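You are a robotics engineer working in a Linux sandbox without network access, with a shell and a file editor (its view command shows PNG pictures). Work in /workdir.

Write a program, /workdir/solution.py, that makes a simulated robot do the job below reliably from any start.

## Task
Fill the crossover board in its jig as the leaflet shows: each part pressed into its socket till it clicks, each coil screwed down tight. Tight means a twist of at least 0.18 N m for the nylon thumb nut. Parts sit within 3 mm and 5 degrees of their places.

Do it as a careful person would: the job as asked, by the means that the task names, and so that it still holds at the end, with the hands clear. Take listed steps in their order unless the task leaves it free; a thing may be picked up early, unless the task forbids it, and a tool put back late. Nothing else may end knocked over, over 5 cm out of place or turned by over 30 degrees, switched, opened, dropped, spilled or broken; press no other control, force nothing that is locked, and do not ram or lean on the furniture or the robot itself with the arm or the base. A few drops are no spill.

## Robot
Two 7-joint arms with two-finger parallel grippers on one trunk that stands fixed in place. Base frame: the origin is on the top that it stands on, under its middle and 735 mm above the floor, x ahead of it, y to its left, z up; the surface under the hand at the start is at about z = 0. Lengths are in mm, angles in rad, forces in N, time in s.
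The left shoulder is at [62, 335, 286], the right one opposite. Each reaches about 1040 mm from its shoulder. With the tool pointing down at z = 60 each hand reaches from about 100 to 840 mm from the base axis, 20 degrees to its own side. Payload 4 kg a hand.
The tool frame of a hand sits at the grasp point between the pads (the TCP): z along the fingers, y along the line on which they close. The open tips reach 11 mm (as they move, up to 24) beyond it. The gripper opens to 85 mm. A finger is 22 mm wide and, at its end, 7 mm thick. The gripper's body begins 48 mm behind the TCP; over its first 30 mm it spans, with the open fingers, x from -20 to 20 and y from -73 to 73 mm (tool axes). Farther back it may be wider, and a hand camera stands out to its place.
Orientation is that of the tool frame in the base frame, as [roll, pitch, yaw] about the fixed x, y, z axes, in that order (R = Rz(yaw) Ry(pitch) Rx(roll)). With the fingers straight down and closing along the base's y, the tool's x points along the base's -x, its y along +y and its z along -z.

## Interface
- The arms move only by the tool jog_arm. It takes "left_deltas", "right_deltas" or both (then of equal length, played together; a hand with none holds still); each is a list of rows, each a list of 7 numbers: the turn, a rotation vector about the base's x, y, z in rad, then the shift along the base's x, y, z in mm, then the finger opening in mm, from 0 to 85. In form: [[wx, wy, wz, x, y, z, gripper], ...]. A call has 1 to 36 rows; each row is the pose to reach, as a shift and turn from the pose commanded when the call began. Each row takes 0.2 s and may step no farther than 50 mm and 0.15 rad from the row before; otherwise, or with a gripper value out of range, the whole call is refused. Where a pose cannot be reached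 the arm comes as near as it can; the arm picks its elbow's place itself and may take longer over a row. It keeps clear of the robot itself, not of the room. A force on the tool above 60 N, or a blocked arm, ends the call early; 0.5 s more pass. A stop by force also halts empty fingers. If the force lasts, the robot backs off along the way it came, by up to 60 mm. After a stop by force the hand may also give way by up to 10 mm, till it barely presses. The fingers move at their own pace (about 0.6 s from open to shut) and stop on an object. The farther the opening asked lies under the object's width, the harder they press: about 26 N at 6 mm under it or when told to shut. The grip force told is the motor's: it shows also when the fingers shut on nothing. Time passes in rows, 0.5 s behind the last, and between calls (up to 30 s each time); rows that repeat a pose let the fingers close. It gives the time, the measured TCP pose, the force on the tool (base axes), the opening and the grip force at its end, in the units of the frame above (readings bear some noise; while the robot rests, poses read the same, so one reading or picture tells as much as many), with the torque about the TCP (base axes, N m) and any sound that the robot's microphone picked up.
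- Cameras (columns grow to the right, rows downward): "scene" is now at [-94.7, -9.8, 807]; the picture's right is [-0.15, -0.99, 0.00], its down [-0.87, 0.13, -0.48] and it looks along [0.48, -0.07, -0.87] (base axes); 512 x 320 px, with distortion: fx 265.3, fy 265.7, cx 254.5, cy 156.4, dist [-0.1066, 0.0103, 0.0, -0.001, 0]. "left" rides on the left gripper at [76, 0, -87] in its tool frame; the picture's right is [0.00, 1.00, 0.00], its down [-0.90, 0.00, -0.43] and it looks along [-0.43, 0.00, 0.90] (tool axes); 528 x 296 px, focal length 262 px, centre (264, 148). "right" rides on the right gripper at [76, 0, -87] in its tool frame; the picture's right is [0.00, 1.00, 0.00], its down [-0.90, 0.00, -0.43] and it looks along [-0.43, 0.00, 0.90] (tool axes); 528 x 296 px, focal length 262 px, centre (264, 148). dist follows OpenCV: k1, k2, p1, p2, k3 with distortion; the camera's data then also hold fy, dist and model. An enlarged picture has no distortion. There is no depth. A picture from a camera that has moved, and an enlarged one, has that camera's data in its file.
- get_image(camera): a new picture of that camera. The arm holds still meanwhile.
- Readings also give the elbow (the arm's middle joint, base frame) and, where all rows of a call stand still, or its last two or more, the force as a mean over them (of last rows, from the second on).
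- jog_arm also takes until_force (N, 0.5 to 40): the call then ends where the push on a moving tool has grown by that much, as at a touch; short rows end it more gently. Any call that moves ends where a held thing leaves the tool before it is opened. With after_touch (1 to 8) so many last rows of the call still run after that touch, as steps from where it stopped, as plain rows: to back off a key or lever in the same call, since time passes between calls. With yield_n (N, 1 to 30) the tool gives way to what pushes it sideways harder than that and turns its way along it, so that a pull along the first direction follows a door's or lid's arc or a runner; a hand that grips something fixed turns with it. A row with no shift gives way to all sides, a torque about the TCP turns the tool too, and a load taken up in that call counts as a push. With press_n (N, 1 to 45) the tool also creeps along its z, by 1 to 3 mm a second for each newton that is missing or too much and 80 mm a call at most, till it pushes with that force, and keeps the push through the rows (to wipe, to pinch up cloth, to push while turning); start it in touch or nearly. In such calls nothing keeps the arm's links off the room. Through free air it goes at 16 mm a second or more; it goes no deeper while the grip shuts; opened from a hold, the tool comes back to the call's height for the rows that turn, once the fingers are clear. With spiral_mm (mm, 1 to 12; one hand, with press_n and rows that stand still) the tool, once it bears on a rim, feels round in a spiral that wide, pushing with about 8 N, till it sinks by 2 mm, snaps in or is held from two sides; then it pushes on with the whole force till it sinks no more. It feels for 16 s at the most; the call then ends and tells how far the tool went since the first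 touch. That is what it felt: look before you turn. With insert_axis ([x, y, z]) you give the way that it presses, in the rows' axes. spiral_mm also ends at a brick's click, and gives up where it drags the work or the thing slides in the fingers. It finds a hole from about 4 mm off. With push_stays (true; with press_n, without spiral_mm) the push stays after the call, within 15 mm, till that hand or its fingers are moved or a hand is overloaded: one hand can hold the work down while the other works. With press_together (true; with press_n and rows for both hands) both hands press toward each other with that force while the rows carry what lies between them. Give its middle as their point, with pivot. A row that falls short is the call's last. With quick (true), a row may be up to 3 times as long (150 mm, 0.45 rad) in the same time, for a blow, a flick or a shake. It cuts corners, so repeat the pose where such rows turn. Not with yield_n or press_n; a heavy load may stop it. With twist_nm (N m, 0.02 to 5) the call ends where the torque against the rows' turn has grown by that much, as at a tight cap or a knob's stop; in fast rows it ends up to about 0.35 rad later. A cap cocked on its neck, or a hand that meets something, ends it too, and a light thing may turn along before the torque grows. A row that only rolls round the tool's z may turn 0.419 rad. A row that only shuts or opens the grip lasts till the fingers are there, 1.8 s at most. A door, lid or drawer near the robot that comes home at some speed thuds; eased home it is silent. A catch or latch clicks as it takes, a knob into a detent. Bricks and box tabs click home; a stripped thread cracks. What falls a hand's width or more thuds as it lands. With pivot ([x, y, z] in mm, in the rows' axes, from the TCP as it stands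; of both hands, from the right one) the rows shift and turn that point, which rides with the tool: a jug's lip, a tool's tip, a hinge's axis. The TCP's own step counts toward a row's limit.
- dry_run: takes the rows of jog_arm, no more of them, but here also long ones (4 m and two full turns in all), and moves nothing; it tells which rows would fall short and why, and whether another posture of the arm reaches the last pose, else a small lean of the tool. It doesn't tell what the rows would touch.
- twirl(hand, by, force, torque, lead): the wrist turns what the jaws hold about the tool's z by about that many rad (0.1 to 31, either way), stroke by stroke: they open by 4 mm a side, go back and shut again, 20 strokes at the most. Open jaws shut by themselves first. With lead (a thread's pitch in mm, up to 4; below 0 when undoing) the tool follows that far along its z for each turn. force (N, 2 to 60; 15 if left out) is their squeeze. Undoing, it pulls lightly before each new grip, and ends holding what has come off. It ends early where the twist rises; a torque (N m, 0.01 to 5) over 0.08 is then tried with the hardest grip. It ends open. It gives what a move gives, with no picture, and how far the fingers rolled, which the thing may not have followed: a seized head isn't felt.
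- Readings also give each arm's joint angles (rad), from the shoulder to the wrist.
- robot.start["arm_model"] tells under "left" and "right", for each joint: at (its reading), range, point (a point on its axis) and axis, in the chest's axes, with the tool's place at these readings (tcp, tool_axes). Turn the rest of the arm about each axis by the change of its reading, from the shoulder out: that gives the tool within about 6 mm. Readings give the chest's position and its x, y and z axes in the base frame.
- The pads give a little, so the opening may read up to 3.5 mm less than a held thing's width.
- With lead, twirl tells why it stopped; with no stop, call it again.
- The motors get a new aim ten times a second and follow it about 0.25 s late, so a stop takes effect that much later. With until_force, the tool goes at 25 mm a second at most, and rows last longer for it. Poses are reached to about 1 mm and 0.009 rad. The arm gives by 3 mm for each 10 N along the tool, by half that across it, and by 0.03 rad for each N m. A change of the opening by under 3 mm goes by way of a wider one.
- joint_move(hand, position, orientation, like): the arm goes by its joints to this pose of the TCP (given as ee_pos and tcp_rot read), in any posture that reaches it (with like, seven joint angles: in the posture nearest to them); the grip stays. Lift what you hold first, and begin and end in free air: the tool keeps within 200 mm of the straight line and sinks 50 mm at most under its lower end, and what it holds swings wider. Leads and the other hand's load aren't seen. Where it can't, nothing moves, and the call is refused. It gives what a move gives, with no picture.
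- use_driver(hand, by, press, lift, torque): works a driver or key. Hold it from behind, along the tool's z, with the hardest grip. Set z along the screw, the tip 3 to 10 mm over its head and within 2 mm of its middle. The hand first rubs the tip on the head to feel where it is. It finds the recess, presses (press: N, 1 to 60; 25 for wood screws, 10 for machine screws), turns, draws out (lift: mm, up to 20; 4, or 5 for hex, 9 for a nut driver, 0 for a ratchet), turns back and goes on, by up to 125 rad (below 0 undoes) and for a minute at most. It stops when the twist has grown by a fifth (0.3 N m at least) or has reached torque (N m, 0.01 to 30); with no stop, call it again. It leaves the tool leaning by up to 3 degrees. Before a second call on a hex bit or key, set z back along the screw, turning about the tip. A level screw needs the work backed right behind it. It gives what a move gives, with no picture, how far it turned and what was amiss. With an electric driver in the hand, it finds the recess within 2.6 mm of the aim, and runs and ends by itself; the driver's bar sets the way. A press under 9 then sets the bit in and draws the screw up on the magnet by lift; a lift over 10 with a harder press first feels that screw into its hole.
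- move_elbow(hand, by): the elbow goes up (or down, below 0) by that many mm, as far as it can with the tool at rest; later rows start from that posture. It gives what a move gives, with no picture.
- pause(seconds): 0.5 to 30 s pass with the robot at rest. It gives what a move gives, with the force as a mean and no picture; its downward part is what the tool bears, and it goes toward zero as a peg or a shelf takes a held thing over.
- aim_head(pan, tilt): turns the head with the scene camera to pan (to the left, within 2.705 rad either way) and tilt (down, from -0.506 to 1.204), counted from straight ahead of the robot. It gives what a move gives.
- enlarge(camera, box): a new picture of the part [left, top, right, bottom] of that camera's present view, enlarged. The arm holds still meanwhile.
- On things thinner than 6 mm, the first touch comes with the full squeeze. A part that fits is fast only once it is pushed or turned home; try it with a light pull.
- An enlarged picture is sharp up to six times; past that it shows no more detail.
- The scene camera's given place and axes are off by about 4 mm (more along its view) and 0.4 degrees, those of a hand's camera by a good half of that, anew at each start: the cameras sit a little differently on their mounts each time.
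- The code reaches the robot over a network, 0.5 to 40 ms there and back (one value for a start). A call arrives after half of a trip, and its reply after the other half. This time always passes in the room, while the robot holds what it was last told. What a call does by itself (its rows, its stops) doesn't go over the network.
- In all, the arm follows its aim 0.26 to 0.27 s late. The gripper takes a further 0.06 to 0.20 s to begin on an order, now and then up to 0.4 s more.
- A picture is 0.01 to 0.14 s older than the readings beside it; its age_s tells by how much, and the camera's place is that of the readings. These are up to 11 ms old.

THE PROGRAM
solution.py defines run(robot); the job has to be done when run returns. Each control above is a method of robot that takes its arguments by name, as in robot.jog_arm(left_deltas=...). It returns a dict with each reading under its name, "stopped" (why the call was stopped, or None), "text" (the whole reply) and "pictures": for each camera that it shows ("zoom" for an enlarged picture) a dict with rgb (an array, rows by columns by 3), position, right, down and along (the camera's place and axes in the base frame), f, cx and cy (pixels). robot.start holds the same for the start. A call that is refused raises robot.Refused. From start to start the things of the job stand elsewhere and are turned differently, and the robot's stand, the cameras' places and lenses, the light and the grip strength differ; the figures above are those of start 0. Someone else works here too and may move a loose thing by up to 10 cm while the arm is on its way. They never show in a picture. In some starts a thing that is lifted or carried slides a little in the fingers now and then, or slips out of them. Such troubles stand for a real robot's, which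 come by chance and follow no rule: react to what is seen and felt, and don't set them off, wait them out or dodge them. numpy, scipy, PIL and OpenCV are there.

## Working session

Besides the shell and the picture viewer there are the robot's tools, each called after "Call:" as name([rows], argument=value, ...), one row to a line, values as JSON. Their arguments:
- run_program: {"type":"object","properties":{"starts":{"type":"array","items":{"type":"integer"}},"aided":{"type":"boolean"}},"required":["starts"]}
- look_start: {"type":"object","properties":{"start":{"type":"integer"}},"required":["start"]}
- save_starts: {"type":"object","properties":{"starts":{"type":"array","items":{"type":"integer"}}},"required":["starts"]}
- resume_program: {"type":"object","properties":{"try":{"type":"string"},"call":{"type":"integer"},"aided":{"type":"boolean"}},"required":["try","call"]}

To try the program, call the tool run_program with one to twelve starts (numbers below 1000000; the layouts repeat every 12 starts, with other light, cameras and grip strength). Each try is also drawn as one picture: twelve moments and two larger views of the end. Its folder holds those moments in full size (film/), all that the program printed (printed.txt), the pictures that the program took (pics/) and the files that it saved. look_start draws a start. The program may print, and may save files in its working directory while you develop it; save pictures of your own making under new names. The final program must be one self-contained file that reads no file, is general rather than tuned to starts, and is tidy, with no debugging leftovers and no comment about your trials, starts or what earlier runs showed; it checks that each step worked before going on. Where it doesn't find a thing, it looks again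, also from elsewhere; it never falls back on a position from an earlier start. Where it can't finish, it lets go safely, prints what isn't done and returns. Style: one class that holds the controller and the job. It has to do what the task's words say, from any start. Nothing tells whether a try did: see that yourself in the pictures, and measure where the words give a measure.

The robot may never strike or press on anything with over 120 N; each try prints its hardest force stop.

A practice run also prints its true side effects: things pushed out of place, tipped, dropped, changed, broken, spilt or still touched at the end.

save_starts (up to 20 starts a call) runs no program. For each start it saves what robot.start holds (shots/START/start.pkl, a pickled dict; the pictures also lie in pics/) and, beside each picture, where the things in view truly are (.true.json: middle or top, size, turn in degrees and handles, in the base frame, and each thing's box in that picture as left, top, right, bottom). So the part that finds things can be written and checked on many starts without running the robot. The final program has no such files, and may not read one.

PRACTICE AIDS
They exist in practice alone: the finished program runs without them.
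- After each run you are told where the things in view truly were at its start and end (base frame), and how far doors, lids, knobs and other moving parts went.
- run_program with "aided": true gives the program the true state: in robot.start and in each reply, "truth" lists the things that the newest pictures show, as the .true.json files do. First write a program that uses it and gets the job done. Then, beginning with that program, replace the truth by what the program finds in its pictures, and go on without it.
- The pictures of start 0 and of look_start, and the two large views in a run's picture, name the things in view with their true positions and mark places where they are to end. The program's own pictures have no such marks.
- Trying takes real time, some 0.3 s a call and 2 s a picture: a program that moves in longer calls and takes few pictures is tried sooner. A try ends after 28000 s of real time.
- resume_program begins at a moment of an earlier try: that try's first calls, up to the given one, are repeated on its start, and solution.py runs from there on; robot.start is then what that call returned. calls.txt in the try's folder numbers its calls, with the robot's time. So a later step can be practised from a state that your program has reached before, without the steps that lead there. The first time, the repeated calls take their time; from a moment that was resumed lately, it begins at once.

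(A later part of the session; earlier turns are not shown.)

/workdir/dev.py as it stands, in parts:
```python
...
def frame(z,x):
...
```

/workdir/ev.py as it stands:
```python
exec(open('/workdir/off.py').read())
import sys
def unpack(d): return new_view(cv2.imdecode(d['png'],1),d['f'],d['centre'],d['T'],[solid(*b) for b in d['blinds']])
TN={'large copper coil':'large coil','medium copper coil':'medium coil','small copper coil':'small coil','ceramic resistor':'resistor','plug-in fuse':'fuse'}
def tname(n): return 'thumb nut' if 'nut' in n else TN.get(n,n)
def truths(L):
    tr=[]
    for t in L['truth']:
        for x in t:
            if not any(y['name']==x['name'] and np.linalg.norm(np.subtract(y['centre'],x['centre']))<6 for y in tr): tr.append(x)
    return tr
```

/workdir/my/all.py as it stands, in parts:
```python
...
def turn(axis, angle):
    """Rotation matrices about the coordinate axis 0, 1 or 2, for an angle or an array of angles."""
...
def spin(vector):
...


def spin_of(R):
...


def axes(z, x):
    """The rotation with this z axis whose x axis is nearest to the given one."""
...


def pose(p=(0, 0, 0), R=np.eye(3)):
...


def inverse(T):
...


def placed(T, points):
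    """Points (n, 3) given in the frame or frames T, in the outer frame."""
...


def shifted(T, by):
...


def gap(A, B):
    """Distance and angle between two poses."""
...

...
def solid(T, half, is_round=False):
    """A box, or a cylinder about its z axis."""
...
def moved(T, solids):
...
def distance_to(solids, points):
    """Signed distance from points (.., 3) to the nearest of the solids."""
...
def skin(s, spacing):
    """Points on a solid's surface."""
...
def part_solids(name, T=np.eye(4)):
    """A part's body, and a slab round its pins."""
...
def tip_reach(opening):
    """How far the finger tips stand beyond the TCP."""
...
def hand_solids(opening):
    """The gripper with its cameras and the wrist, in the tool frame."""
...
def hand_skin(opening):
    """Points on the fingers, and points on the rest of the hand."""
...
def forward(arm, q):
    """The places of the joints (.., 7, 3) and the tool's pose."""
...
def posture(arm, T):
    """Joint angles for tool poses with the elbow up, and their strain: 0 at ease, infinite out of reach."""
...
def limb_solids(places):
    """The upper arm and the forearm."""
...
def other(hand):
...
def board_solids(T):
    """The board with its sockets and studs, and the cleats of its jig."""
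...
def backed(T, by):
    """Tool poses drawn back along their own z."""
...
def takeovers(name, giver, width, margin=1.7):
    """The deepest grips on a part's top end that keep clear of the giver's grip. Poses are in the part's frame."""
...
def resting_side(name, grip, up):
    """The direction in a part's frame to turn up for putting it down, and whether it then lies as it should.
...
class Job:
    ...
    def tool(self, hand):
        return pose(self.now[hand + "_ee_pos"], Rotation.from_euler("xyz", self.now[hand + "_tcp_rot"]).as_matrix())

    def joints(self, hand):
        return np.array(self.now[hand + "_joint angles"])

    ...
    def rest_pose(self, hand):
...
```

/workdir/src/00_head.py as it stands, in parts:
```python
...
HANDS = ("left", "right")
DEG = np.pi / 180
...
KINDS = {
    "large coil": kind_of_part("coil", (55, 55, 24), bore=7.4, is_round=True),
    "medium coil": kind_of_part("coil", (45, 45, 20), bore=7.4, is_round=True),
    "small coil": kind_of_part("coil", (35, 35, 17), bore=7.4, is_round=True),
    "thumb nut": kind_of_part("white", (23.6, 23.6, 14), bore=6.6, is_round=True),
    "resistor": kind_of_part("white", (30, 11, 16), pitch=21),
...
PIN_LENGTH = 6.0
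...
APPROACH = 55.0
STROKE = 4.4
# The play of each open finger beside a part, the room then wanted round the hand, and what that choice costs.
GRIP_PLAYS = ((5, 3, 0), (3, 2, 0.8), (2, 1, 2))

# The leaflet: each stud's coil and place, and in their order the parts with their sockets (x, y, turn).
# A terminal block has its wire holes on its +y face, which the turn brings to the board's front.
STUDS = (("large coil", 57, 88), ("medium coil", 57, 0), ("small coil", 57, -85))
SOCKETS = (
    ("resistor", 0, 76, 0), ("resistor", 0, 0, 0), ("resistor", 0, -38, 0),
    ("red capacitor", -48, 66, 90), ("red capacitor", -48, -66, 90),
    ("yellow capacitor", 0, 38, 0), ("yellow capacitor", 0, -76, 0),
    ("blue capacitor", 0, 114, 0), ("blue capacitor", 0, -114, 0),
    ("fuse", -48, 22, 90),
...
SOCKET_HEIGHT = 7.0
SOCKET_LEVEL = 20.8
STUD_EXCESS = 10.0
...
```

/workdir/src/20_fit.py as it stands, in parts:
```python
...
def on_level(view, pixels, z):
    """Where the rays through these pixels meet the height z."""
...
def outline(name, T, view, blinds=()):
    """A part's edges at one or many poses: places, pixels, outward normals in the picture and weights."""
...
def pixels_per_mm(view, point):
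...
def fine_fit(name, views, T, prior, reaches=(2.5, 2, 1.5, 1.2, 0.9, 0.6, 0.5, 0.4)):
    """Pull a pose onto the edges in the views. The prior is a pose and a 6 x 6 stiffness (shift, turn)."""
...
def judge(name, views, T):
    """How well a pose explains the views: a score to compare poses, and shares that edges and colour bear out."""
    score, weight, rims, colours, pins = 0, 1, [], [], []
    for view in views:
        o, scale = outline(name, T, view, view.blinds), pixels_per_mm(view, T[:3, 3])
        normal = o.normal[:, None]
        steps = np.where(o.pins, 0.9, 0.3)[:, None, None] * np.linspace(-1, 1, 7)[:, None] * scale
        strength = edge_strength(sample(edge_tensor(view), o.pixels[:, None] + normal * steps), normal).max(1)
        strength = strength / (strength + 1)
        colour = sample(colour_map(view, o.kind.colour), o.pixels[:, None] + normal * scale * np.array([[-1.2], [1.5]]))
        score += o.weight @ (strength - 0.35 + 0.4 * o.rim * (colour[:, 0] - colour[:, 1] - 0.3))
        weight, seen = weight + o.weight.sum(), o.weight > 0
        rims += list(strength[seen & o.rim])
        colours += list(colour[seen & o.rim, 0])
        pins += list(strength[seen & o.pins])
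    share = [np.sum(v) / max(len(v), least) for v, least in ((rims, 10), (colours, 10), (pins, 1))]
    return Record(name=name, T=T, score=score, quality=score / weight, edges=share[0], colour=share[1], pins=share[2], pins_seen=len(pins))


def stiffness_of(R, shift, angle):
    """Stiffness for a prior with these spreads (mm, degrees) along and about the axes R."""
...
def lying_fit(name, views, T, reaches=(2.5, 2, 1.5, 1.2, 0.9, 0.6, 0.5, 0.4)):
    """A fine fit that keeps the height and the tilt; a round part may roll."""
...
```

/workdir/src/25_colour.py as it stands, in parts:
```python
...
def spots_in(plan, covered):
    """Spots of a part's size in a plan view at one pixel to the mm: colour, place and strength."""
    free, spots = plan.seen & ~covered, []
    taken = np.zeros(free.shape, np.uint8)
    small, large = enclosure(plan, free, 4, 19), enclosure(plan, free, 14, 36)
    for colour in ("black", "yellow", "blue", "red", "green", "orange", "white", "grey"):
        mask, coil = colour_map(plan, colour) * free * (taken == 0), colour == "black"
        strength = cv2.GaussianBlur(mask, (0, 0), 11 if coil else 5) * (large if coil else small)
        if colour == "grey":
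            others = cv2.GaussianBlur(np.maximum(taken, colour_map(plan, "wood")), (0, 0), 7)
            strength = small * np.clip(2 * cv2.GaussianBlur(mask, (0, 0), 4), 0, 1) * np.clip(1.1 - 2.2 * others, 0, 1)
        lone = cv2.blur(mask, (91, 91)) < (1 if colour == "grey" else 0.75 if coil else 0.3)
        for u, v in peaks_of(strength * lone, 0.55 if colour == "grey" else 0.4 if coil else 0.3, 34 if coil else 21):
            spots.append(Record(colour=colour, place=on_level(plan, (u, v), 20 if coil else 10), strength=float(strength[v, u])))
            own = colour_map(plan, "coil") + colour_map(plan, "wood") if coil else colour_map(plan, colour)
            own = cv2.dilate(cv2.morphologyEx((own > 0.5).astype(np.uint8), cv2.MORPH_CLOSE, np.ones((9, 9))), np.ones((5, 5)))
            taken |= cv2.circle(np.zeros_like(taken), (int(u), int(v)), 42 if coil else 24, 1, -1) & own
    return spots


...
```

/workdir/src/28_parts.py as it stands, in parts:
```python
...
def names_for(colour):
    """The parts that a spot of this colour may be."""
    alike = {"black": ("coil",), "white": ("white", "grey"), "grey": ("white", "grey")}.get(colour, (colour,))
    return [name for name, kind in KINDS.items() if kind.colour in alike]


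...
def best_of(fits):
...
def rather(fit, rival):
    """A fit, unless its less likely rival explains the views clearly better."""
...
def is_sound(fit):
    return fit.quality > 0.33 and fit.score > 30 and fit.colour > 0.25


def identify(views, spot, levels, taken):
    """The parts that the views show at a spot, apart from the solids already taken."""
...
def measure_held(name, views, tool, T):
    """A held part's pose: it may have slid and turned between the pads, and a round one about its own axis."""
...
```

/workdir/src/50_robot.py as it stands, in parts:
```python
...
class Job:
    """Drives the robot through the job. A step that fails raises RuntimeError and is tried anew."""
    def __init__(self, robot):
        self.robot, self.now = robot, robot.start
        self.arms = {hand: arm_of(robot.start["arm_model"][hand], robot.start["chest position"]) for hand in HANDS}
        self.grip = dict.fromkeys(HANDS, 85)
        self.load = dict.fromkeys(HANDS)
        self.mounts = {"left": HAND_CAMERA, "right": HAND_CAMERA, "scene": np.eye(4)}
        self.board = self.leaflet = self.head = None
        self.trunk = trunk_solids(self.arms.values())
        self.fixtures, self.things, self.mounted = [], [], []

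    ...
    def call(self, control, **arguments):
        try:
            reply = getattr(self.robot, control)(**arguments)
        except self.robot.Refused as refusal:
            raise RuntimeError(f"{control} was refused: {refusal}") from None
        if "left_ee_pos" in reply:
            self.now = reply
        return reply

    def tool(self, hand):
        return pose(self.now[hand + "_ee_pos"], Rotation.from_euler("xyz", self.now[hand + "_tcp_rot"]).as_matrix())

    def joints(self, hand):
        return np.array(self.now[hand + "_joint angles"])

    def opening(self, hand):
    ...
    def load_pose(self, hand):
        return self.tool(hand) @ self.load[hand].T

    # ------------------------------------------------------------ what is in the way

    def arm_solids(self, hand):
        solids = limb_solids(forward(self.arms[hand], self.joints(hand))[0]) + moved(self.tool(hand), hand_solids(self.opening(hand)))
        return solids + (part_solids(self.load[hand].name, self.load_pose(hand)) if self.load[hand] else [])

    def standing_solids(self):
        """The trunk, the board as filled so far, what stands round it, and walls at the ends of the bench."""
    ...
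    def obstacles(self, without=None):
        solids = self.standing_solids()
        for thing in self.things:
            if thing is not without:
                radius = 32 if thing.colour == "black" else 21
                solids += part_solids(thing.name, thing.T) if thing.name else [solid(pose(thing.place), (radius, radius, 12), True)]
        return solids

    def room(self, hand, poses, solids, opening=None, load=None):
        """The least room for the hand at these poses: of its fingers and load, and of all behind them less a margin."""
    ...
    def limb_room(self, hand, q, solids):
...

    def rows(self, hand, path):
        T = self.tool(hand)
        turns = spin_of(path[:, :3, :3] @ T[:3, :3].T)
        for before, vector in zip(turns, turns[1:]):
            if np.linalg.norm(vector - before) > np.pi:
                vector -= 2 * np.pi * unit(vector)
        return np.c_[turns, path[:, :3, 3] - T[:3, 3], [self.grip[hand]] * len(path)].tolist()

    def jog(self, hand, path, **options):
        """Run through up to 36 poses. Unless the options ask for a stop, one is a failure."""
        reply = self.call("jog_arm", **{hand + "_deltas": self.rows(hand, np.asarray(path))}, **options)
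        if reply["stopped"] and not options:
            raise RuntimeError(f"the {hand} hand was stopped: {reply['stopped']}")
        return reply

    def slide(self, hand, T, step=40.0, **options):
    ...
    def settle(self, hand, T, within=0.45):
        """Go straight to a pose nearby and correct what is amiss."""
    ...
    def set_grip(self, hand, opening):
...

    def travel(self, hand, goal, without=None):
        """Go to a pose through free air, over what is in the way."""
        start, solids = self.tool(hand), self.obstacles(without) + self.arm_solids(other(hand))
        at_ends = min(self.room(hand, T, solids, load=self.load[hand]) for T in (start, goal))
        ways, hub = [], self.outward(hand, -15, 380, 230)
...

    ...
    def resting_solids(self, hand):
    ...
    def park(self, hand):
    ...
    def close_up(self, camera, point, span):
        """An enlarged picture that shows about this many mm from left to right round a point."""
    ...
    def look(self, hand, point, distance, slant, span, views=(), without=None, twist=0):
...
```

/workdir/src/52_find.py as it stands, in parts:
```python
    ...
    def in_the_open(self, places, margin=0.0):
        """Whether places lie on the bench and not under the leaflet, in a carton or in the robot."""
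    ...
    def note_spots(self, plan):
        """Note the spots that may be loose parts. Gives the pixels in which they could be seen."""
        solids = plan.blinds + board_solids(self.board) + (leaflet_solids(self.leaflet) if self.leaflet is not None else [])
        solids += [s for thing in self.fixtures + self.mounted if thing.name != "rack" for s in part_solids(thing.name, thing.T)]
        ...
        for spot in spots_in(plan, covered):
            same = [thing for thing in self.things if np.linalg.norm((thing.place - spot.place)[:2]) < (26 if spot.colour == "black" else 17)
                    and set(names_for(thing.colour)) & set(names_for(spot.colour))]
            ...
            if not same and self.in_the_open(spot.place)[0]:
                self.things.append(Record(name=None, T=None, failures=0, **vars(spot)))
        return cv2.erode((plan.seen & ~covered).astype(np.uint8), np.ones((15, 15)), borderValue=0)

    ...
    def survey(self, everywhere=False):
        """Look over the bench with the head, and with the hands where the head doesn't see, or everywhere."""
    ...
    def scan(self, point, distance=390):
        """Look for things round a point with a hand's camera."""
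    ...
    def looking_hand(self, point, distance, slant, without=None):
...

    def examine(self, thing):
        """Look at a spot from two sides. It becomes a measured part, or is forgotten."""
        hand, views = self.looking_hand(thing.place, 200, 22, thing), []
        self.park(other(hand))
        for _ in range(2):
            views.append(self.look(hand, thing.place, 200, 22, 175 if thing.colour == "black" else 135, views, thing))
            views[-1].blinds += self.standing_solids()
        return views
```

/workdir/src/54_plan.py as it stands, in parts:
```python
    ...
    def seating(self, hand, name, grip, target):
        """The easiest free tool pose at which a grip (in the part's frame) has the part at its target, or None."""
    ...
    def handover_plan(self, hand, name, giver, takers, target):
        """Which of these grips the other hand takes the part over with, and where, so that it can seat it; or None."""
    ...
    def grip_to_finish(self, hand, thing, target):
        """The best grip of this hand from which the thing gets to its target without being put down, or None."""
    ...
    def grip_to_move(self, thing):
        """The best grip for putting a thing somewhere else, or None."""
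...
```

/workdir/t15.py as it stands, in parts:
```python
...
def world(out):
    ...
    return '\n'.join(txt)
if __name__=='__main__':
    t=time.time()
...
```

```bash
cd /workdir; cat > src/56_work.py <<'E'

    # ------------------------------------------------------------ picking up and putting down

    def close_on(self, hand, width):
        """Close the fingers, and make sure that they hold something of this width."""
        self.set_grip(hand, width - SQUEEZE)
        if not -4.5 < self.now[hand + "_opening"] - width < 2.5:
            raise RuntimeError(f"the {hand} hand closed to {self.opening(hand)} mm on a width of {width:.0f} mm")

    def let_go(self, hand, play=8):
        """Open the fingers and draw them back."""
        self.load[hand] = None
        self.set_grip(hand, self.opening(hand) + play)
        self.slide(hand, backed(self.tool(hand), APPROACH), 20)

    def come_in(self, hand, goal):
        """Move the open fingers in along their own axis, and make sure that they meet nothing."""
        self.settle(hand, backed(goal, 30), 0.7)
        self.slide(hand, goal, 3, until_force=4)
        if gap(self.tool(hand), goal)[0] > 2:
            raise RuntimeError(f"the {hand} hand met something {gap(self.tool(hand), goal)[0]:.0f} mm before its grip")

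    def pick_up(self, thing, grip):
        hand, name, T = grip.hand, thing.name, thing.T
        self.park(other(hand))
        self.grip[hand] = grip.opening
        self.travel(hand, backed(T @ grip.T, APPROACH))
        view = self.close_up(hand, thing.place, 4 * KINDS[name].half.max() + 50)
        view.blinds += self.obstacles(thing)
        fit = judge(name, [view], lying_fit(name, [view], T, (1.2, 0.9, 0.6, 0.4)))
        thing.name, thing.failures = None, thing.failures + 1
        self.leads.append(thing.place)
        if fit.seen > 8 and (fit.quality < 0.2 or gap(fit.T, T)[0] > 1.5):
            raise RuntimeError(f"the {name} isn't where it was")
        self.come_in(hand, T @ grip.T)
        self.close_on(hand, grip.width)
        held = inverse(grip.T)
        held[[0, 2], 3] = (inverse(self.tool(hand)) @ T)[[0, 2], 3]
        self.load[hand] = Record(name=name, T=held, width=grip.width, failures=thing.failures)
        self.forget(thing)
        self.leads.pop()
        if self.slide(hand, shifted(self.tool(hand), grip.lift), 5, until_force=12)["stopped"]:
            raise RuntimeError(f"the {name} caught on something")

    def set_aside(self, hand):
        """Put the load down on a free spot of the bench."""
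        load, (T, part) = self.load[hand], self.parking_place(hand)
        self.park(other(hand))
        self.travel(hand, shifted(T, 40 * Z))
        self.slide(hand, shifted(T, 12 * Z), 3, until_force=4)["stopped"] or self.slide(hand, shifted(T, -2 * Z), 1.5, until_force=4)
        self.things.append(Record(name=None, colour=KINDS[load.name].colour, place=part[:3, 3], strength=2, failures=load.failures))
        self.let_go(hand, 16)

    # ------------------------------------------------------------ from hand to hand

    def view_of_load(self, camera, hand):
        return self.close_up(camera, self.load_pose(hand)[:3, 3], 3 * KINDS[self.load[hand].name].half.max() + 55)

    def measure_load(self, hand, views, tool=None):
        """Find how the load sits in the fingers."""
        load, tool = self.load[hand], self.tool(hand)
        fit = measure_held(load.name, views, tool, tool @ load.T)
        if fit.quality < 0.2:
            raise RuntimeError(f"the {load.name} can't be made out in the {hand} hand")
        load.T = inverse(tool) @ fit.T

    def inspect_load(self, hand, stations):
        """Measure the load with the other hand's camera from these poses, and with the hand's own."""
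        views = []
        for T in stations:
            self.slide(other(hand), T)
            views.append(self.view_of_load(other(hand), hand))
        views.append(self.view_of_load(hand, hand))
        self.measure_load(hand, views)
        self.load[hand].seen_at = self.load_in_own_view(hand, views[-1])

    def load_in_own_view(self, hand, view):
        """The load's pose in the tool frame as the hand's own camera alone puts it."""
        load, tool = self.load[hand], self.tool(hand)
        T = tool @ load.T
        prior = T, stiffness_of(tool[:3, :3], (2, 0.1, 2), (0.3, 5, 0.3))
        fits = [judge(load.name, [view], fine_fit(load.name, [view], T, prior, reaches)) for reaches in ((0.6, 0.4, 0.3), (3, 2, 1.2, 0.6, 0.4, 0.3))]
        return inverse(tool) @ rather(*fits).T

    def hand_over(self, giver, target):
        """Pass the load to the other hand, which takes it by its top end. Gives the poses for inspecting it."""
        taker, load, grip = other(giver), self.load[giver], self.present_grip(giver)
        plan = self.handover_plan(giver, load.name, grip, takeovers(load.name, grip.T, grip.width, 0.8), target)
        if not plan:
            raise RuntimeError(f"the {load.name} can't be handed over")
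        self.travel(giver, plan.T @ grip.T)
        self.grip[taker] = round(plan.taker.width + 8)
        self.travel(taker, plan.T @ backed(plan.taker.T, APPROACH))
        self.measure_load(giver, [self.view_of_load(camera, giver) for camera in HANDS])
        goals = [self.load_pose(giver) @ option.T for option in takeovers(load.name, inverse(load.T), load.width, 1.0)]
        goals = [T for T in goals if gap(T, self.tool(taker))[1] < 0.6]
        if not goals:
            raise RuntimeError(f"the {load.name} has slid too far for a handover")
        self.settle(taker, backed(goals[0], APPROACH), 1)
        self.come_in(taker, goals[0])
        self.close_on(taker, plan.taker.width)
        held = inverse(goals[0]) @ self.load_pose(giver)
        held[[0, 2], 3] = (inverse(self.tool(taker)) @ self.load_pose(giver))[[0, 2], 3]
        self.load[taker] = Record(name=load.name, T=held, width=plan.taker.width, failures=load.failures)
        self.let_go(giver, 9 + load.width - self.opening(giver))
        return self.tool(taker), backed(self.tool(giver), 70 - APPROACH) @ pose(np.outer([45, -45], Y))

    # ------------------------------------------------------------ mounting

    def hover(self, hand, target):
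        """Carry the load to above its place. Gives the pose that it is to get."""
        seat = self.seating(hand, self.load[hand].name, self.present_grip(hand), target)
        if not seat:
            raise RuntimeError(f"the {hand} hand can't bring the {self.load[hand].name} to its place")
        self.park(other(hand))
        self.travel(hand, shifted(seat.T, 45 * Z))
        return seat.part

    def lower(self, hand, part, rim):
        """Lower the load till it touches, and feel for the way in if it stays on the rim at that height. Gives what was heard."""
        goal = part @ inverse(self.load[hand].T)
        self.settle(hand, shifted(goal, (rim + 4) * Z), 0.3)
        heights = np.r_[np.arange(rim + 3, rim - 7, -1), np.arange(rim - 8, -3, -2)]
        heard = self.jog(hand, shifted(goal, np.outer(heights, Z)), until_force=4)["text"]
        if self.height_over(hand, part) > rim - 1.3:
            heard += self.jog(hand, [self.tool(hand)] * 2, press_n=10, spiral_mm=3, insert_axis=[0, 0, -1])["text"]
        if self.height_over(hand, part) > rim - 1.3:
            raise RuntimeError(f"the {self.load[hand].name} doesn't find its way in")
        return heard

    def height_over(self, hand, part):
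        return self.load_pose(hand)[2, 3] - part[2, 3]

    def thread_onto_stud(self, hand, target, rim):
        part = self.hover(hand, target)
        self.measure_load(hand, [self.view_of_load(hand, hand)])
        self.lower(hand, part, rim)
        return part

    def mount_coil(self, hand, target):
        name = self.load[hand].name
        part = self.thread_onto_stud(hand, target, 2 * KINDS[name].half[2] + STUD_EXCESS)
        if self.height_over(hand, part) > 2:
            self.jog(hand, [self.tool(hand)] * 2, press_n=10, insert_axis=[0, 0, -1])
        if self.height_over(hand, part) > 2.5:
            raise RuntimeError(f"the {name} sticks on its stud")
        return part

    def mount_nut(self, hand, target):
        part = self.thread_onto_stud(hand, target, STUD_EXCESS)
        height, self.load[hand] = self.height_over(hand, part), None
        self.run_nut_down(hand, target, height)
        self.tighten(hand)
        return part

    def run_nut_down(self, hand, target, height):
        """Turn a nut down, in wide strokes of the wrist, till it is about a turn short of its coil."""
        width, stud = 2 * KINDS["thumb nut"].half[0], target[:3, 3]
        shut, apart = round(width - SQUEEZE), round(width + 8)
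        outward = axes(-Z, stud - self.arms[hand].shoulder)
        start = pose(stud + (tip_reach(width) - 3) * Z, turn(2, STROKE / 2) @ outward)
        stroke = spin_of(self.tool(hand)[:3, :3] @ outward.T)[2] + STROKE / 2
        while height > 2:
            T, angles = self.tool(hand), np.linspace(0, stroke, int(stroke / 0.41) + 2)
            on = pose(stud - np.outer(angles, Z) / (2 * np.pi), turn(2, -angles)) @ shifted(T, -stud)
            height, stroke = height - stroke / (2 * np.pi), STROKE
            back = shifted(start, height * Z) @ pose(R=turn(2, np.linspace(STROKE, 0, 12)))
            self.grip[hand] = apart
            if self.jog(hand, [*on, on[-1], *back], [shut] * len(on) + [apart] * (1 + len(back)), twist_nm=0.15)["stopped"]:
                break

    def tighten(self, hand):
        for _ in range(5):
            reply = self.call("twirl", hand=hand, by=12, lead=1.0, torque=NUT_TORQUE)
            self.grip[hand] = self.opening(hand)
            if "rose to the torque" in reply["text"]:
                return
        raise RuntimeError("the thumb nut doesn't get tight")

    def plug_in(self, giver, target):
        hand, name = other(giver), self.load[giver].name
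        show, stations = self.hand_over(giver, target)
        for _ in range(4):
            self.inspect_load(hand, stations)
            part = self.hover(hand, target)
            if not self.has_slid(hand):
                break
            self.travel(hand, show)
            self.travel(giver, stations[0])
        heard = self.lower(hand, part, PIN_LENGTH)
        for force in (16, 28, 40):
            heard += self.jog(hand, [self.tool(hand)] * 3, press_n=force, insert_axis=[0, 0, -1])["text"]
            if "snap" in heard or "click" in heard:
                return part
        raise RuntimeError(f"the {name} doesn't click in")

    def has_slid(self, hand):
        """Whether the load's edges have moved in the picture of the hand's own camera since it was measured."""
        load, view = self.load[hand], self.view_of_load(hand, hand)
        before, now = (outline(load.name, self.tool(hand) @ T, view, view.blinds) for T in (load.seen_at, self.load_in_own_view(hand, view)))
        shifts = np.abs(((now.pixels - before.pixels) * before.normal).sum(-1))[before.weight > 0]
        return shifts.max(initial=0) > 0.5 * pixels_per_mm(view, self.load_pose(hand)[:3, 3])

    def stands_out(self, hand, name, part):
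        """How far a mounted part stands above its place, as the hand's camera sees it; infinite if it isn't there."""
        views, prior = [self.close_up(hand, part[:3, 3], 4 * KINDS[name].half.max() + 50)], stiffness_of(np.eye(3), (0.2, 0.2, 5), (1, 1, 1))
        for last in (False, True):
            views[-1].blinds += [s for thing in self.mounted if thing.T is not part for s in part_solids(thing.name, thing.T)[:1]]
            fits = [judge(name, views, fine_fit(name, views, T, (T, prior), (1.2, 0.9, 0.6, 0.4))) for T in shifted(part, np.outer([0, 2, 4, 6], Z))]
            fit = rather(fits[0], best_of(fits))
            height = fit.T[2, 3] - part[2, 3] if fit.quality > 0.15 else np.inf
            if height < 1.5 or last:
                return height
            views.append(self.look(hand, part[:3, 3], 200, 40, 135, views))
E
cat > src/58_job.py <<'E'

    # ------------------------------------------------------------ the job

    def find(self, name):
        """A measured part of this name, with all that lies round it measured too."""
        for search in (self.survey, lambda: self.survey(everywhere=True), None):
            while True:
                known = [thing for thing in self.things if thing.name == name]
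                thing = min(known, key=lambda thing: thing.failures, default=None)
                spots = [spot for spot in self.things if not spot.name and
                         (np.linalg.norm(spot.place - thing.place) < 65 if thing else name in names_for(spot.colour))]
                if spots:
                    self.examine(max(spots, key=lambda spot: spot.strength + (spot.colour == KINDS[name].colour)))
                elif thing:
                    return thing
                else:
                    break
            if search:
                search()
        raise LookupError(f"no {name} is to be found")

    def fetch(self, name, target):
        """Pick up a part by a grip from which it gets to its target. Gives the hand that has it."""
        for _ in range(5):
            thing = self.find(name)
            grips = [grip for hand in HANDS if (grip := self.grip_to_finish(hand, thing, target))]
            if grips:
                grip = min(grips, key=lambda grip: grip.cost)
                self.pick_up(thing, grip)
                return grip.hand
            self.make_room(thing)
        raise RuntimeError(f"there is no grip on the {name}")

    def make_room(self, thing):
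        """Move a part to a free spot, or else the nearest part that can be moved."""
        near = [part for part in self.things if part.name and np.linalg.norm(part.place - thing.place) < 65]
        for part in sorted(near, key=lambda part: np.linalg.norm(part.place - thing.place)):
            if grip := self.grip_to_move(part):
                self.pick_up(part, grip)
                self.set_aside(grip.hand)
                return
        raise RuntimeError(f"there is no room to grip the {thing.name}")

    def install(self, name, target):
        hand = self.fetch(name, target)
        if KINDS[name].pitch:
            hand, part = other(hand), self.plug_in(hand, target)
        else:
            part = self.mount_nut(hand, target) if name == "thumb nut" else self.mount_coil(hand, target)
        self.let_go(hand, 2 if name == "thumb nut" else 8)
        self.mounted.append(Record(name=name, T=part))
        if self.stands_out(hand, name, part) > 2.5:
            print(f"The {name} doesn't look seated.")

    def recover(self):
        """Draw the hands back, put down what they hold, and look where something went missing."""
        for hand in sorted(HANDS, key=lambda hand: bool(self.load[hand])):
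            T, load = self.tool(hand), self.load[hand]
            if not load and self.now[hand + "_opening"] > self.grip[hand] + 2.5:
                self.set_grip(hand, self.opening(hand) + 8)
            if self.room(hand, T, self.obstacles() + self.arm_solids(other(hand)) + self.load_solids(other(hand)), load=load) < 12:
                self.slide(hand, shifted(T, 45 * Z) if load else backed(T, APPROACH), 5, until_force=15)
        for hand in HANDS:
            if self.load[hand]:
                self.set_aside(hand)
        while self.leads:
            self.scan(self.leads.pop())

    def attempt(self, action, *arguments, tries=6):
        """Whether an action works in one of several tries."""
        for k in range(tries):
            try:
                if k:
                    self.recover()
                action(*arguments)
                return True
            except RuntimeError as trouble:
                print(f"Trouble at {self.now['time']:.0f} s: {trouble}.")
            except LookupError as lack:
                print(f"Giving up a step: {lack}.")
                break
        return False

    def steps(self):
        """The parts in the leaflet's order, each with its pose in the board's frame."""
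        return ([(name, pose((x, y, KINDS[name].half[2] - SOCKET_HEIGHT))) for name, x, y in STUDS]
                + [("thumb nut", pose((x, y, 2 * KINDS[name].half[2]))) for name, x, y in STUDS]
                + [(name, pose((x, y, KINDS[name].half[2]), turn(2, angle * DEG))) for name, x, y, angle in SOCKETS])

    def run(self):
        undone = self.steps()
        if self.attempt(self.find_the_board, tries=3) and self.attempt(self.survey, tries=3):
            undone = [(name, T) for name, T in self.steps() if not self.attempt(self.install, name, self.board @ T)]
        self.attempt(self.recover, tries=2)
        for hand in HANDS:
            self.attempt(self.park, hand, tries=2)
        for name, T in undone:
            print(f"Not done: the {name} at {T[:2, 3].round()} on the board.")


def run(robot):
    Job(robot).run()
E
cat >> src/54_plan.py <<'E'

    def parking_place(self, hand):
        """The tool's and the load's pose for putting it down in the open, where both hands reach."""
        name, grip, arm = self.load[hand].name, self.present_grip(hand), self.arms[hand]
        solids = self.obstacles() + self.resting_solids(other(hand))
        up = resting_side(name, grip.T, self.load_pose(hand)[2, :3])[0]
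        level = pose(R=axes(up, grip.T[:3, 1]).T)
        points = [skin(s, 5) for s in part_solids(name)] + [placed(grip.T, hand_skin(round(grip.width))[0])]
        level = shifted(level, -placed(level, np.vstack(points))[:, 2].min() * Z)
        places = placed(self.board, [(x, y, -SOCKET_LEVEL) for x in range(-220, 200, 15) for y in range(-420, 421, 15)]) * [1, 1, 0]
        places = places[self.in_the_open(places)]
        reach = np.array([np.linalg.norm((places - a.shoulder)[:, :2], axis=1) for a in self.arms.values()])
        cost = (np.maximum(np.abs(reach - 470) - 150, 0).sum(0) / 60 - np.minimum(distance_to(solids, places + 4 * Z), 80) / 12
                + np.linalg.norm(places - self.tool(hand)[:3, 3], axis=1) / 500)
        best = np.argsort(cost)[:60]
        parts = (pose(places[best, None], turn(2, np.arange(0, 360, 20) * DEG)) @ level).reshape(-1, 4, 4)
        q, strain = posture(arm, parts @ grip.T)
        cost = np.repeat(cost[best], 18) + strain + posture(arm, shifted(parts @ grip.T, 40 * Z))[1] + 0.2 * np.abs(q[:, 6])
        for k in np.argsort(cost)[:np.isfinite(cost).sum()]:
            T = parts[k] @ grip.T
            if self.room(hand, backed(T, [0, APPROACH]), solids, round(grip.width + 16)) > 2 and self.limb_room(hand, q[k], solids) > 10:
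                return T, parts[k]
        raise RuntimeError(f"there is no free spot for the {name}")
E
python - <<'E'
def sub(p,*pairs):
    s=open(p).read()
    for a,b in pairs:
        assert s.count(a)==1,(p,a,s.count(a))
        s=s.replace(a,b)
    open(p,'w').write(s)
sub('src/00_head.py',('STROKE = 4.4\n','STROKE = 4.4\n# The fingers are told to close this far under a part\'s width. A nut gets this twist (N m).\nSQUEEZE = 9.0\nNUT_TORQUE = 0.3\n'))
sub('src/20_fit.py',('pins=share[2], pins_seen=len(pins))','pins=share[2], seen=weight)'))
sub('src/25_colour.py',('spots.append(Record(colour=colour, place=on_level(plan, (u, v), 20 if coil else 10), strength=float(strength[v, u])))',
 'place = on_level(plan, (u, v), 20 if coil else 10)\n            spots.append(Record(name=None, colour="coil" if coil else colour, place=place, strength=float(strength[v, u]), failures=0))'))
sub('src/28_parts.py',('''    alike = {"black": ("coil",), "white": ("white", "grey"), "grey": ("white", "grey")}.get(colour, (colour,))
''','''    alike = ("white", "grey") if colour in ("white", "grey") else (colour,)
'''),('fit.score > 30','fit.score > 42'))
sub('src/50_robot.py',
('self.fixtures, self.things, self.mounted = [], [], []','self.fixtures, self.things, self.mounted, self.leads = [], [], [], []\n        self.has_dropped = False'),
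('''        solids = limb_solids(forward(self.arms[hand], self.joints(hand))[0]) + moved(self.tool(hand), hand_solids(self.opening(hand)))
        return solids + (part_solids(self.load[hand].name, self.load_pose(hand)) if self.load[hand] else [])
''','''        return limb_solids(forward(self.arms[hand], self.joints(hand))[0]) + moved(self.tool(hand), hand_solids(self.opening(hand)))

    def load_solids(self, hand):
        return part_solids(self.load[hand].name, self.load_pose(hand)) if self.load[hand] else []
'''),
('''        return self.tool(hand) @ self.load[hand].T
''','''        return self.tool(hand) @ self.load[hand].T

    def present_grip(self, hand):
        return Record(T=inverse(self.load[hand].T), width=self.load[hand].width)
'''),
('''            self.now = reply
        return reply
''','''            self.now = reply
        for hand, load in self.load.items():
            if load and self.now[hand + "_opening"] < self.grip[hand] + 2.5:
                self.leads.append(self.load_pose(hand)[:3, 3] * [1, 1, 0])
                self.load[hand], self.has_dropped = None, True
                raise RuntimeError(f"the {load.name} slipped out of the {hand} hand")
        return reply
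'''),
('thing.colour == "black"','thing.colour == "coil"'),
('def rows(self, hand, path):','def rows(self, hand, path, openings=None):'),
('[self.grip[hand]] * len(path)]','openings or [self.grip[hand]] * len(path)]'),
('def jog(self, hand, path, **options):','def jog(self, hand, path, openings=None, **options):'),
('self.rows(hand, np.asarray(path))}','self.rows(hand, np.asarray(path), openings)}'),
('''        if reply["stopped"] and not options:
''','''        if reply["stopped"] and (not options or "left the tool" in reply["stopped"]):
'''),
('''    def travel(self, hand, goal, without=None):''','''    def travel(self, hand, goal):'''),
('self.obstacles(without) + self.arm_solids(other(hand))\n','self.obstacles() + self.arm_solids(other(hand)) + self.load_solids(other(hand))\n'),
)
sub('src/52_find.py',
('(26 if spot.colour == "black" else 17)','(26 if spot.colour == "coil" else 17)'),
('self.things.append(Record(name=None, T=None, failures=0, **vars(spot)))','self.things.append(spot)'),
('''        solids = plan.blinds + board_solids(self.board) + (leaflet''','''        solids = plan.blinds + board_solids(self.board)[1 if self.has_dropped else 0:] + (leaflet'''),
('''    def examine(self, thing):
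        """Look at a spot from two sides. It becomes a measured part, or is forgotten."""
        hand, views = self.looking_hand(thing.place, 200, 22, thing), []
        self.park(other(hand))
        for _ in range(2):
            views.append(self.look(hand, thing.place, 200, 22, 175 if thing.colour == "black" else 135, views, thing))
            views[-1].blinds += self.standing_solids()
        return views
''','''    def forget(self, thing):
        self.things = [kept for kept in self.things if kept is not thing]

    def levels_at(self, place):
        """The heights of the surfaces on which a part near this place may lie."""
        tops = [(part_solids(rack.name, rack.T)[0], 2 * rack.T[2, 3]) for rack in self.fixtures if rack.name == "rack"]
        tops += [(board_solids(self.board)[0], level) for level in (SOCKET_LEVEL - SOCKET_HEIGHT, SOCKET_LEVEL)]
        depths = [(-distance_to([solid(s.T, s.half + 99 * Z)], place), level) for s, level in tops]
        return [0] * all(depth < 15 for depth, _ in depths) + [level for depth, level in depths if depth > -5]

    def examine(self, spot):
        """Look at a spot from two sides. It becomes a measured part, or is forgotten."""
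        views = []
        try:
            hand = self.looking_hand(spot.place, 200, 22, spot)
            self.park(other(hand))
            for _ in range(2):
                views.append(self.look(hand, spot.place, 200, 22, 175 if spot.colour == "coil" else 135, views, spot))
                views[-1].blinds += self.standing_solids()
        finally:
            spot.strength -= 1
            if len(views) == 2 or spot.strength < -1:
                self.forget(spot)
        taken = [part_solids(thing.name, thing.T)[0] for thing in self.things + self.mounted if thing.name]
        for fit in identify(views, spot, self.levels_at(spot.place), taken):
            colour = KINDS[fit.name].colour
            for thing in self.things:
                explained = thing.colour in ("white", "grey", colour) or colour == "coil"
                if not thing.name and explained and distance_to(part_solids(fit.name, fit.T), thing.place) < 2:
                    self.forget(thing)
            self.things.append(Record(name=fit.name, T=fit.T, colour=colour, place=fit.T[:3, 3], strength=2, failures=spot.failures))
'''))
sub('src/56_work.py',('def measure_load(self, hand, views, tool=None)','def measure_load(self, hand, views)'),
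('''        self.slide(hand, shifted(T, 12 * Z), 3, until_force=4)["stopped"] or self.slide(hand, shifted(T, -2 * Z), 1.5, until_force=4)
''','''        self.jog(hand, shifted(T, np.outer(np.r_[36:10:-4, 10:-3:-1.5], Z)), until_force=4)
'''))
E
cat my/t15.txt
```

```text
runs/011_start12 18
  thumb nu [ 146. -374.] 5s fin - seq0.0 | move l c0.9 tilt24 play5 X
runs/013_start13 17
  thumb nu [241.   1.] 4s fin - seq0.0 | move r c2.4 tilt15 play5 X
  fuse     [ 329. -349.] 5s fin l c5.2 tilt0 play5 X seq2.1 | move l c0.6 tilt12 play5 X
  grey ter [461. 168.] 3s fin - seq0.0 | move l c2.3 tilt36 play5 X
  grey ter [  33. -457.] 1s fin - seq0.0 | move r c0.7 tilt36 play5 X
runs/013_start14 19
  thumb nu [ 121. -506.] 5s fin - seq0.0 | move r c0.7 tilt24 play5 X
  green te [ 489. -475.] 3s fin r c5.5 tilt24 play5 X seq1.9 | move r c1.0 tilt12 play5 X
  grey ter [482. 237.] 1s fin - seq0.0 | move r c1.7 tilt36 play5 X

runs/013_start16 18
  green te [ 299. -282.] 6s fin - seq0.0 | move l c2.4 tilt0 play5 Z
  grey ter [434. 378.] 1s fin - seq0.0 | move l c0.4 tilt0 play5 X
```

```bash
cd /workdir; cat > t17.py <<'E'
# kinematic mock: runs the whole job offline on the measured layouts
exec(open('/workdir/t15.py').read().split("def one")[0])
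import traceback
def judge(name,views,T): return Record(name=name,T=T,quality=1,score=99,seen=50)
def lying_fit(name,views,T,r=None): return T
class Fake(Job):
    def call(self,control,**a):
        now=dict(self.now); now['stopped']=None; now['text']='snap rose to the torque'
        if control=='dry_run': return {}
        if control=='jog_arm':
            for h in HANDS:
                if h+'_deltas' in a:
                    rows=np.array(a[h+'_deltas']); assert 0<len(rows)<=36,len(rows)
                    R=np.vstack([np.eye(3)[None],spin(rows[:,:3])]); P=np.vstack([[0,0,0],rows[:,3:6]])
                    d=np.linalg.norm(np.diff(P,axis=0),axis=1).max(); w=np.linalg.norm(spin_of(R[1:]@np.swapaxes(R[:-1],1,2)),axis=1).max()
                    if d>50 or w>(.419 if 'twist_nm' in a else .15): self.out.append(f'  STEP {d:.0f} {w:.2f} {[f.name for f in traceback.extract_stack()[-6:-1]]}')
                    T=self.tool(h); path=pose(T[:3,3]+P,R@T[:3,:3]); T=path[-1]
                    if 'twist_nm' in a:
                        r=self.room(h,path,self.obstacles()[:-1] if 0 else [s for s in self.obstacles() if distance_to([s],T[:3,3])>40],32); q,s=posture(self.arms[h],path)
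                        self.sweep=min(getattr(self,'sweep',99),r); self.sw2=max(getattr(self,'sw2',0),s.max())
                    if 'until_force' in a and self.load[h] and self.load[h].name=='thumb nut' and rows[-1,5]<-14 and len(rows)<16: T=shifted(T,8.5*Z)
                    now[h+'_ee_pos']=T[:3,3]; now[h+'_tcp_rot']=Rotation.from_matrix(T[:3,:3]).as_euler('xyz'); now[h+'_joint angles']=posture(self.arms[h],T)[0]
                    now[h+'_opening']=self.load[h].width if self.load[h] else rows[-1,6]; now['time']+=.5+.2*len(rows)
        self.now=now; return now
    def close_on(self,h,w): self.grip[h]=round(w-9); self.now[h+'_opening']=w
    def picture(self,c,box): self.pics+=1; return Record(blinds=[],T=self.tool(c)@self.mounts[c])
    def measure_load(self,h,v): pass
    def load_in_own_view(self,h,v): return None
    def has_slid(self,h): return False
    def stands_out(self,*a): return 0
    def survey(self,everywhere=False): pass
    def scan(self,p): pass
    def pick_up(self,t,g): self.last=(t.name,t.T); super().pick_up(t,g)
    def parking_place(self,h):
        T,P=super().parking_place(h); self.last=(self.load[h].name,P); self.out.append(f'  aside {self.last[0]} {P[:3,3].round()} up {P[2,:3].round(1)}'); return T,P
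    def examine(self,s):
        h=self.looking_hand(s.place,200,22,s); self.park(other(h)); v=[]
        for _ in range(2): v.append(self.look(h,s.place,200,22,135,v,s))
        s.name,s.T=self.last
def one(a):
    out,tr=a
    if not out: return ''
    w=world(out); j=Fake(Rb); j.board,j.leaflet,j.fixtures,j.things=w.board,w.leaflet,w.fixtures,w.things; j.out=[]; j.pics=0; t0=time.process_time()
    for t in j.things: t.failures=0; t.strength=1; t.colour=KINDS[t.name].colour
    for n,T in j.steps():
        try: j.install(n,j.board@T)
        except LookupError: j.mounted.append(Record(name=n,T=j.board@T))
        except RuntimeError as e:
            j.out.append(f'  {n} {T[:2,3]}: {e} {[f.name for f in traceback.extract_tb(e.__traceback__)[1:]]}'); j.load=dict.fromkeys(HANDS); j.mounted.append(Record(name=n,T=j.board@T))
            for h in HANDS:
                Tt=j.rest_pose(h); j.now[h+'_ee_pos']=Tt[:3,3]; j.now[h+'_tcp_rot']=Rotation.from_matrix(Tt[:3,:3]).as_euler('xyz'); j.now[h+'_joint angles']=posture(j.arms[h],Tt)[0]
    return f"{out[0][0]} sim {j.now['time']:.0f} pics {j.pics} cpu {time.process_time()-t0:.0f} sweep {getattr(j,'sweep',0):.0f} {getattr(j,'sw2',0):.1f}\n"+'\n'.join(j.out)
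if __name__=='__main__':
    for s in Pool(2).imap(one,[R[int(a)] for a in sys.argv[1:]] or R): print(s,flush=True)
E
cat my/t15.txt | tail -n +16; OMP_NUM_THREADS=1 timeout 550 python t17.py 0 2>&1 | tail -30
```

```text
runs/011_start12 sim 845 pics 87 cpu 97 sweep 20 0.4
  aside thumb nut [410.  85.   7.] up [0. 0. 1.]
```

```bash
cd /workdir; cat > x2.py <<'E'


import pickle, time, traceback, resource, os, builtins
np.set_printoptions(precision=2,suppress=True,linewidth=200)
LOG=open('log.txt','w',buffering=1)
def log(*a): builtins.print(*a,file=LOG)
def print(*a): builtins.print(*a); log('>>',*a)
def pack(v): return dict(png=cv2.imencode('.png',v.rgb)[1],f=v.f,centre=v.centre,T=v.T,blinds=[(s.T,s.half,s.is_round) for s in v.blinds])
def dump(tag,views,**k): pickle.dump(dict(k,views=[pack(v) for v in views]),open(f"d{J.now['time']:06.1f}_{tag}.pkl",'wb'))
def delta(A,B): D=inverse(A)@B; return f"d{D[:3,3]} r{spin_of(D[:3,:3])/DEG}"
def fs(f): return f"{f.name} q{f.quality:.2f} s{f.score:.0f} c{f.colour:.2f} w{f.seen:.0f}"
_mh,_id,_judge=measure_held,identify,judge
def measure_held(name,views,tool,T,*a):
    f=_mh(name,views,tool,T,*a); log('    held',fs(f),len(views),'vs prior (tool)',tool[:3,:3].T@(f.T-T)[:3,3],tool[:3,:3].T@spin_of(f.T[:3,:3]@T[:3,:3].T)/DEG,J.err(f)); dump('held',views,name=name,tool=tool,prior=T,T=f.T,truth=J.truth); return f
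def identify(views,spot,levels,taken):
    F=_id(views,spot,levels,taken); log(f"  {J.now['time']:.0f} examine",spot.colour,spot.place.round(),levels,[fs(f)+f' {f.T[:3,3].round(1)} up{f.T[2,:3].round(1)}' for f in F])
    if spot.failures or not F or min(f.quality for f in F)<.5: dump('exam',views,spot=vars(spot),fits=[vars(f) for f in F],levels=levels,truth=J.truth)
    return F
class Dbg(Job):
    t0=time.time(); counts={}; truth=None; n=0; lastviews=[]
    def err(self,f):
        if not self.truth: return ''
        c=placed(f.T,[(0,0,-3 if KINDS[f.name].pitch else 0)])[0]; d=min((c-t['centre'] for t in self.truth if 'centre' in t),key=np.linalg.norm,default=np.full(3,99))
        return f'ERR{d}' if np.linalg.norm(d)<15 else ''
    def call(self,control,**a):
        t=time.time(); s0=self.now['time']; Dbg.n+=1
        try: r=super().call(control,**a)
        finally: c=self.counts.setdefault(control,[0,0,0]); c[0]+=1; c[1]+=time.time()-t; c[2]+=self.now['time']-s0
        extra=[x for x in r['text'].split('\n') if x and not x.startswith(('left','right','time','chest','head','truth'))] if control in('jog_arm','twirl','joint_move','move_elbow') else []
        opts={k:v for k,v in a.items() if not k.endswith('deltas')}
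        if extra or control in('joint_move','twirl') or 'press_n' in a:
            h=a.get('hand') or [k[:-7] for k in a if k.endswith('deltas')][0]
            log(f"    {self.now['time']:.0f} #{Dbg.n} {control} {h} {opts if control!='joint_move' else ''} F{r[h+'_contact_force']} p{r[h+'_ee_pos']} op{r[h+'_opening']}",[e[:170] for e in extra])
        t=r.get('truth')
        if t: Dbg.truth=t['things'] if isinstance(t,dict) else t
        return r
    def close_up(self,*a):
        v=super().close_up(*a); Dbg.lastviews=Dbg.lastviews[-1:]+[v]; return v
    def pick_up(self,t,g):
        T=t.T; name=t.name; log(f"  {self.now['time']:.0f} #{Dbg.n} pick {name} {g.hand} {t.place.round()} c{g.cost:.1f} tilt{np.degrees(np.arccos(-(T@g.T)[2,2])):.0f} play{(g.opening-g.width)/2:.0f} {'XYZ'[np.abs(g.T[:3,1]).argmax()]} grip{g.T[:3,3]} z{g.T[:3,2]}")
        try: super().pick_up(t,g)
        except RuntimeError: dump('pick',Dbg.lastviews[-1:],name=name,T=T,truth=self.truth); raise
    def come_in(self,h,goal):
        try: super().come_in(h,goal)
        finally: log('    in',h,delta(goal,self.tool(h)))
    def close_on(self,h,w):
        try: super().close_on(h,w)
        finally: log('    closed',h,w,self.now[h+'_opening'],self.now[h+'_gripper_force'],self.now[h+'_contact_force'])
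    def height_over(self,h,part):
        z=super().height_over(h,part); log('    height',delta(part,self.load_pose(h)),self.now[h+'_contact_force']); return z
    def has_slid(self,h):
        l=self.load[h]; s=super().has_slid(h); v=Dbg.lastviews[-1]; log('    slid',s,delta(l.seen_at,self.load_in_own_view(h,v)),'own-vs-all',delta(l.T,l.seen_at)); dump('hover',[v],name=l.name,T=self.load_pose(h),tool=self.tool(h),seen_at=l.seen_at,truth=self.truth); return s
    def stands_out(self,h,name,part):
        z=super().stands_out(h,name,part); log('    stands_out',z,self.err(Record(name=name,T=part))); dump('seat',Dbg.lastviews[-1:],name=name,T=part,truth=self.truth); return z
    def set_aside(self,h):
        log(f"  {self.now['time']:.0f} set_aside",h,self.load[h].name); super().set_aside(h); log('    at',self.things[-1].place)
    def scan(self,p,*a):
        n=len(self.things); r=super().scan(p,*a); log(f"  {self.now['time']:.0f} scan",p.round(),[(t.colour,t.place[:2].round().tolist()) for t in self.things[n:]]); return r
    def note_spots(self,plan):
        cv2.imwrite(f'plan{self.now["time"]:04.0f}.jpg',plan.rgb[:,:,::-1]); return super().note_spots(plan)
    def save(self,tag): pickle.dump({k:v for k,v in vars(self).items() if k not in('robot','now')},open(tag,'wb'))
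    def install(self,name,T):
        log(f"{self.now['time']:.0f} #{Dbg.n} real{time.time()-self.t0:.0f} INSTALL {name} {T[:3,3].round()}"); self.save(f'state{Dbg.n:04d}.pkl')
        try: super().install(name,T)
        except (RuntimeError,LookupError) as e:
            log('   ',[f.name for f in traceback.extract_tb(e.__traceback__)[1:]]); raise
        except Exception as e:
            log(traceback.format_exc()); raise RuntimeError(f'BUG {e!r}')
    def attempt(self,a,*b,tries=6): return super().attempt(a,*b,tries=min(tries,TRIES))
    def steps(self):
        S=super().steps(); return PICK(self,S)
TRIES=3
def PICK(j,S): return S
def run(robot):
    global J
    J=Dbg(robot)
    try: J.run()
    except Exception: print(traceback.format_exc())
    log({k:np.round(v).astype(int).tolist() for k,v in J.counts.items()}); print('sim',J.now['time'],'real',round(time.time()-J.t0),'cpu',round(time.process_time()),'MB',resource.getrusage(0).ru_maxrss//1000)
E
cat src/*.py x2.py > solution.py; cat >> solution.py <<'E'
def PICK(j,S):
    k=int(abs(j.robot.start['left_ee_pos'][0])*10)%3
    return [[S[i] for i in (0,3,2,5)],[S[i] for i in (6,9,11,16)],[S[i] for i in (13,15,17)]][k]
E
python - <<'E'
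import pickle
for s in range(12):
    st=pickle.load(open(f'/workdir/shots/{s}/start.pkl','rb')); print(s,st['left_ee_pos'],int(abs(st['left_ee_pos'][0])*10)%3)
E
cat my/t15.txt | tail -n +16
```

```text
0 [541.5, 46.9, 292.5] 0
1 [375.8, 15.9, 257.7] 2
2 [539.3, 67.3, 325.7] 2
3 [541.8, -43.6, 341.6] 0
4 [428.7, 166.1, 258.2] 0
5 [543.5, -3.3, 326.3] 2
6 [542.8, 28.5, 347.3] 1
7 [452.4, 81.1, 292.9] 0
8 [537.4, 80.0, 314.9] 1
9 [373.5, -44.8, 278.1] 0
10 [457.3, 48.9, 237.8] 1
11 [542.9, -20.0, 289.3] 2
runs/013_start17 19
  thumb nu [ 171. -325.] 10s fin - seq0.0 | move l c0.5 tilt12 play5 Y
  resistor [474. 230.] 2s fin - seq0.0 | move l c3.0 tilt0 play5 Z
  resistor [  75. -440.] 1s fin - seq0.0 | move r c1.7 tilt36 play5 X
  red capa [ 182. -172.] 0s fin - seq0.0 | move l c0.2 tilt0 play5 X
  yellow c [ 151. -159.] 12s fin r c1.2 tilt18 play5 X seq-0.1 | move -
  blue cap [ 444. -152.] 17s fin r c1.9 tilt12 play5 X seq1.2 | move -
  grey ter [440. 121.] 16s fin - seq0.0 | move r c0.3 tilt12 play5 X
  grey ter [ 205. -256.] 3s fin - seq0.0 | move l c0.2 tilt0 play5 X
runs/013_start18 16
runs/013_start19 19
  thumb nu [ 181. -324.] 16s fin - seq0.0 | move l c0.5 tilt12 play5 Y
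  red capa [326. 272.] 3s fin - seq0.0 | move r c2.4 tilt0 play5 Z
  yellow c [376. 234.] 17s fin r c0.0 tilt0 play5 X seq-0.1 | move -
  yellow c [  95. -222.] 7s fin - seq0.0 | move l c0.8 tilt24 play5 X
  blue cap [121.  78.] 16s fin r c1.6 tilt12 play5 X seq1.3 | move -
  grey ter [ 215. -282.] 0s fin - seq0.0 | move l c0.2 tilt0 play5 X
runs/013_start20 19
  thumb nu [ 166. -320.] 15s fin - seq0.0 | move l c0.5 tilt12 play5 Y
  fuse     [ 117. -578.] 3s fin - seq0.0 | move r c0.7 tilt12 play5 X
```

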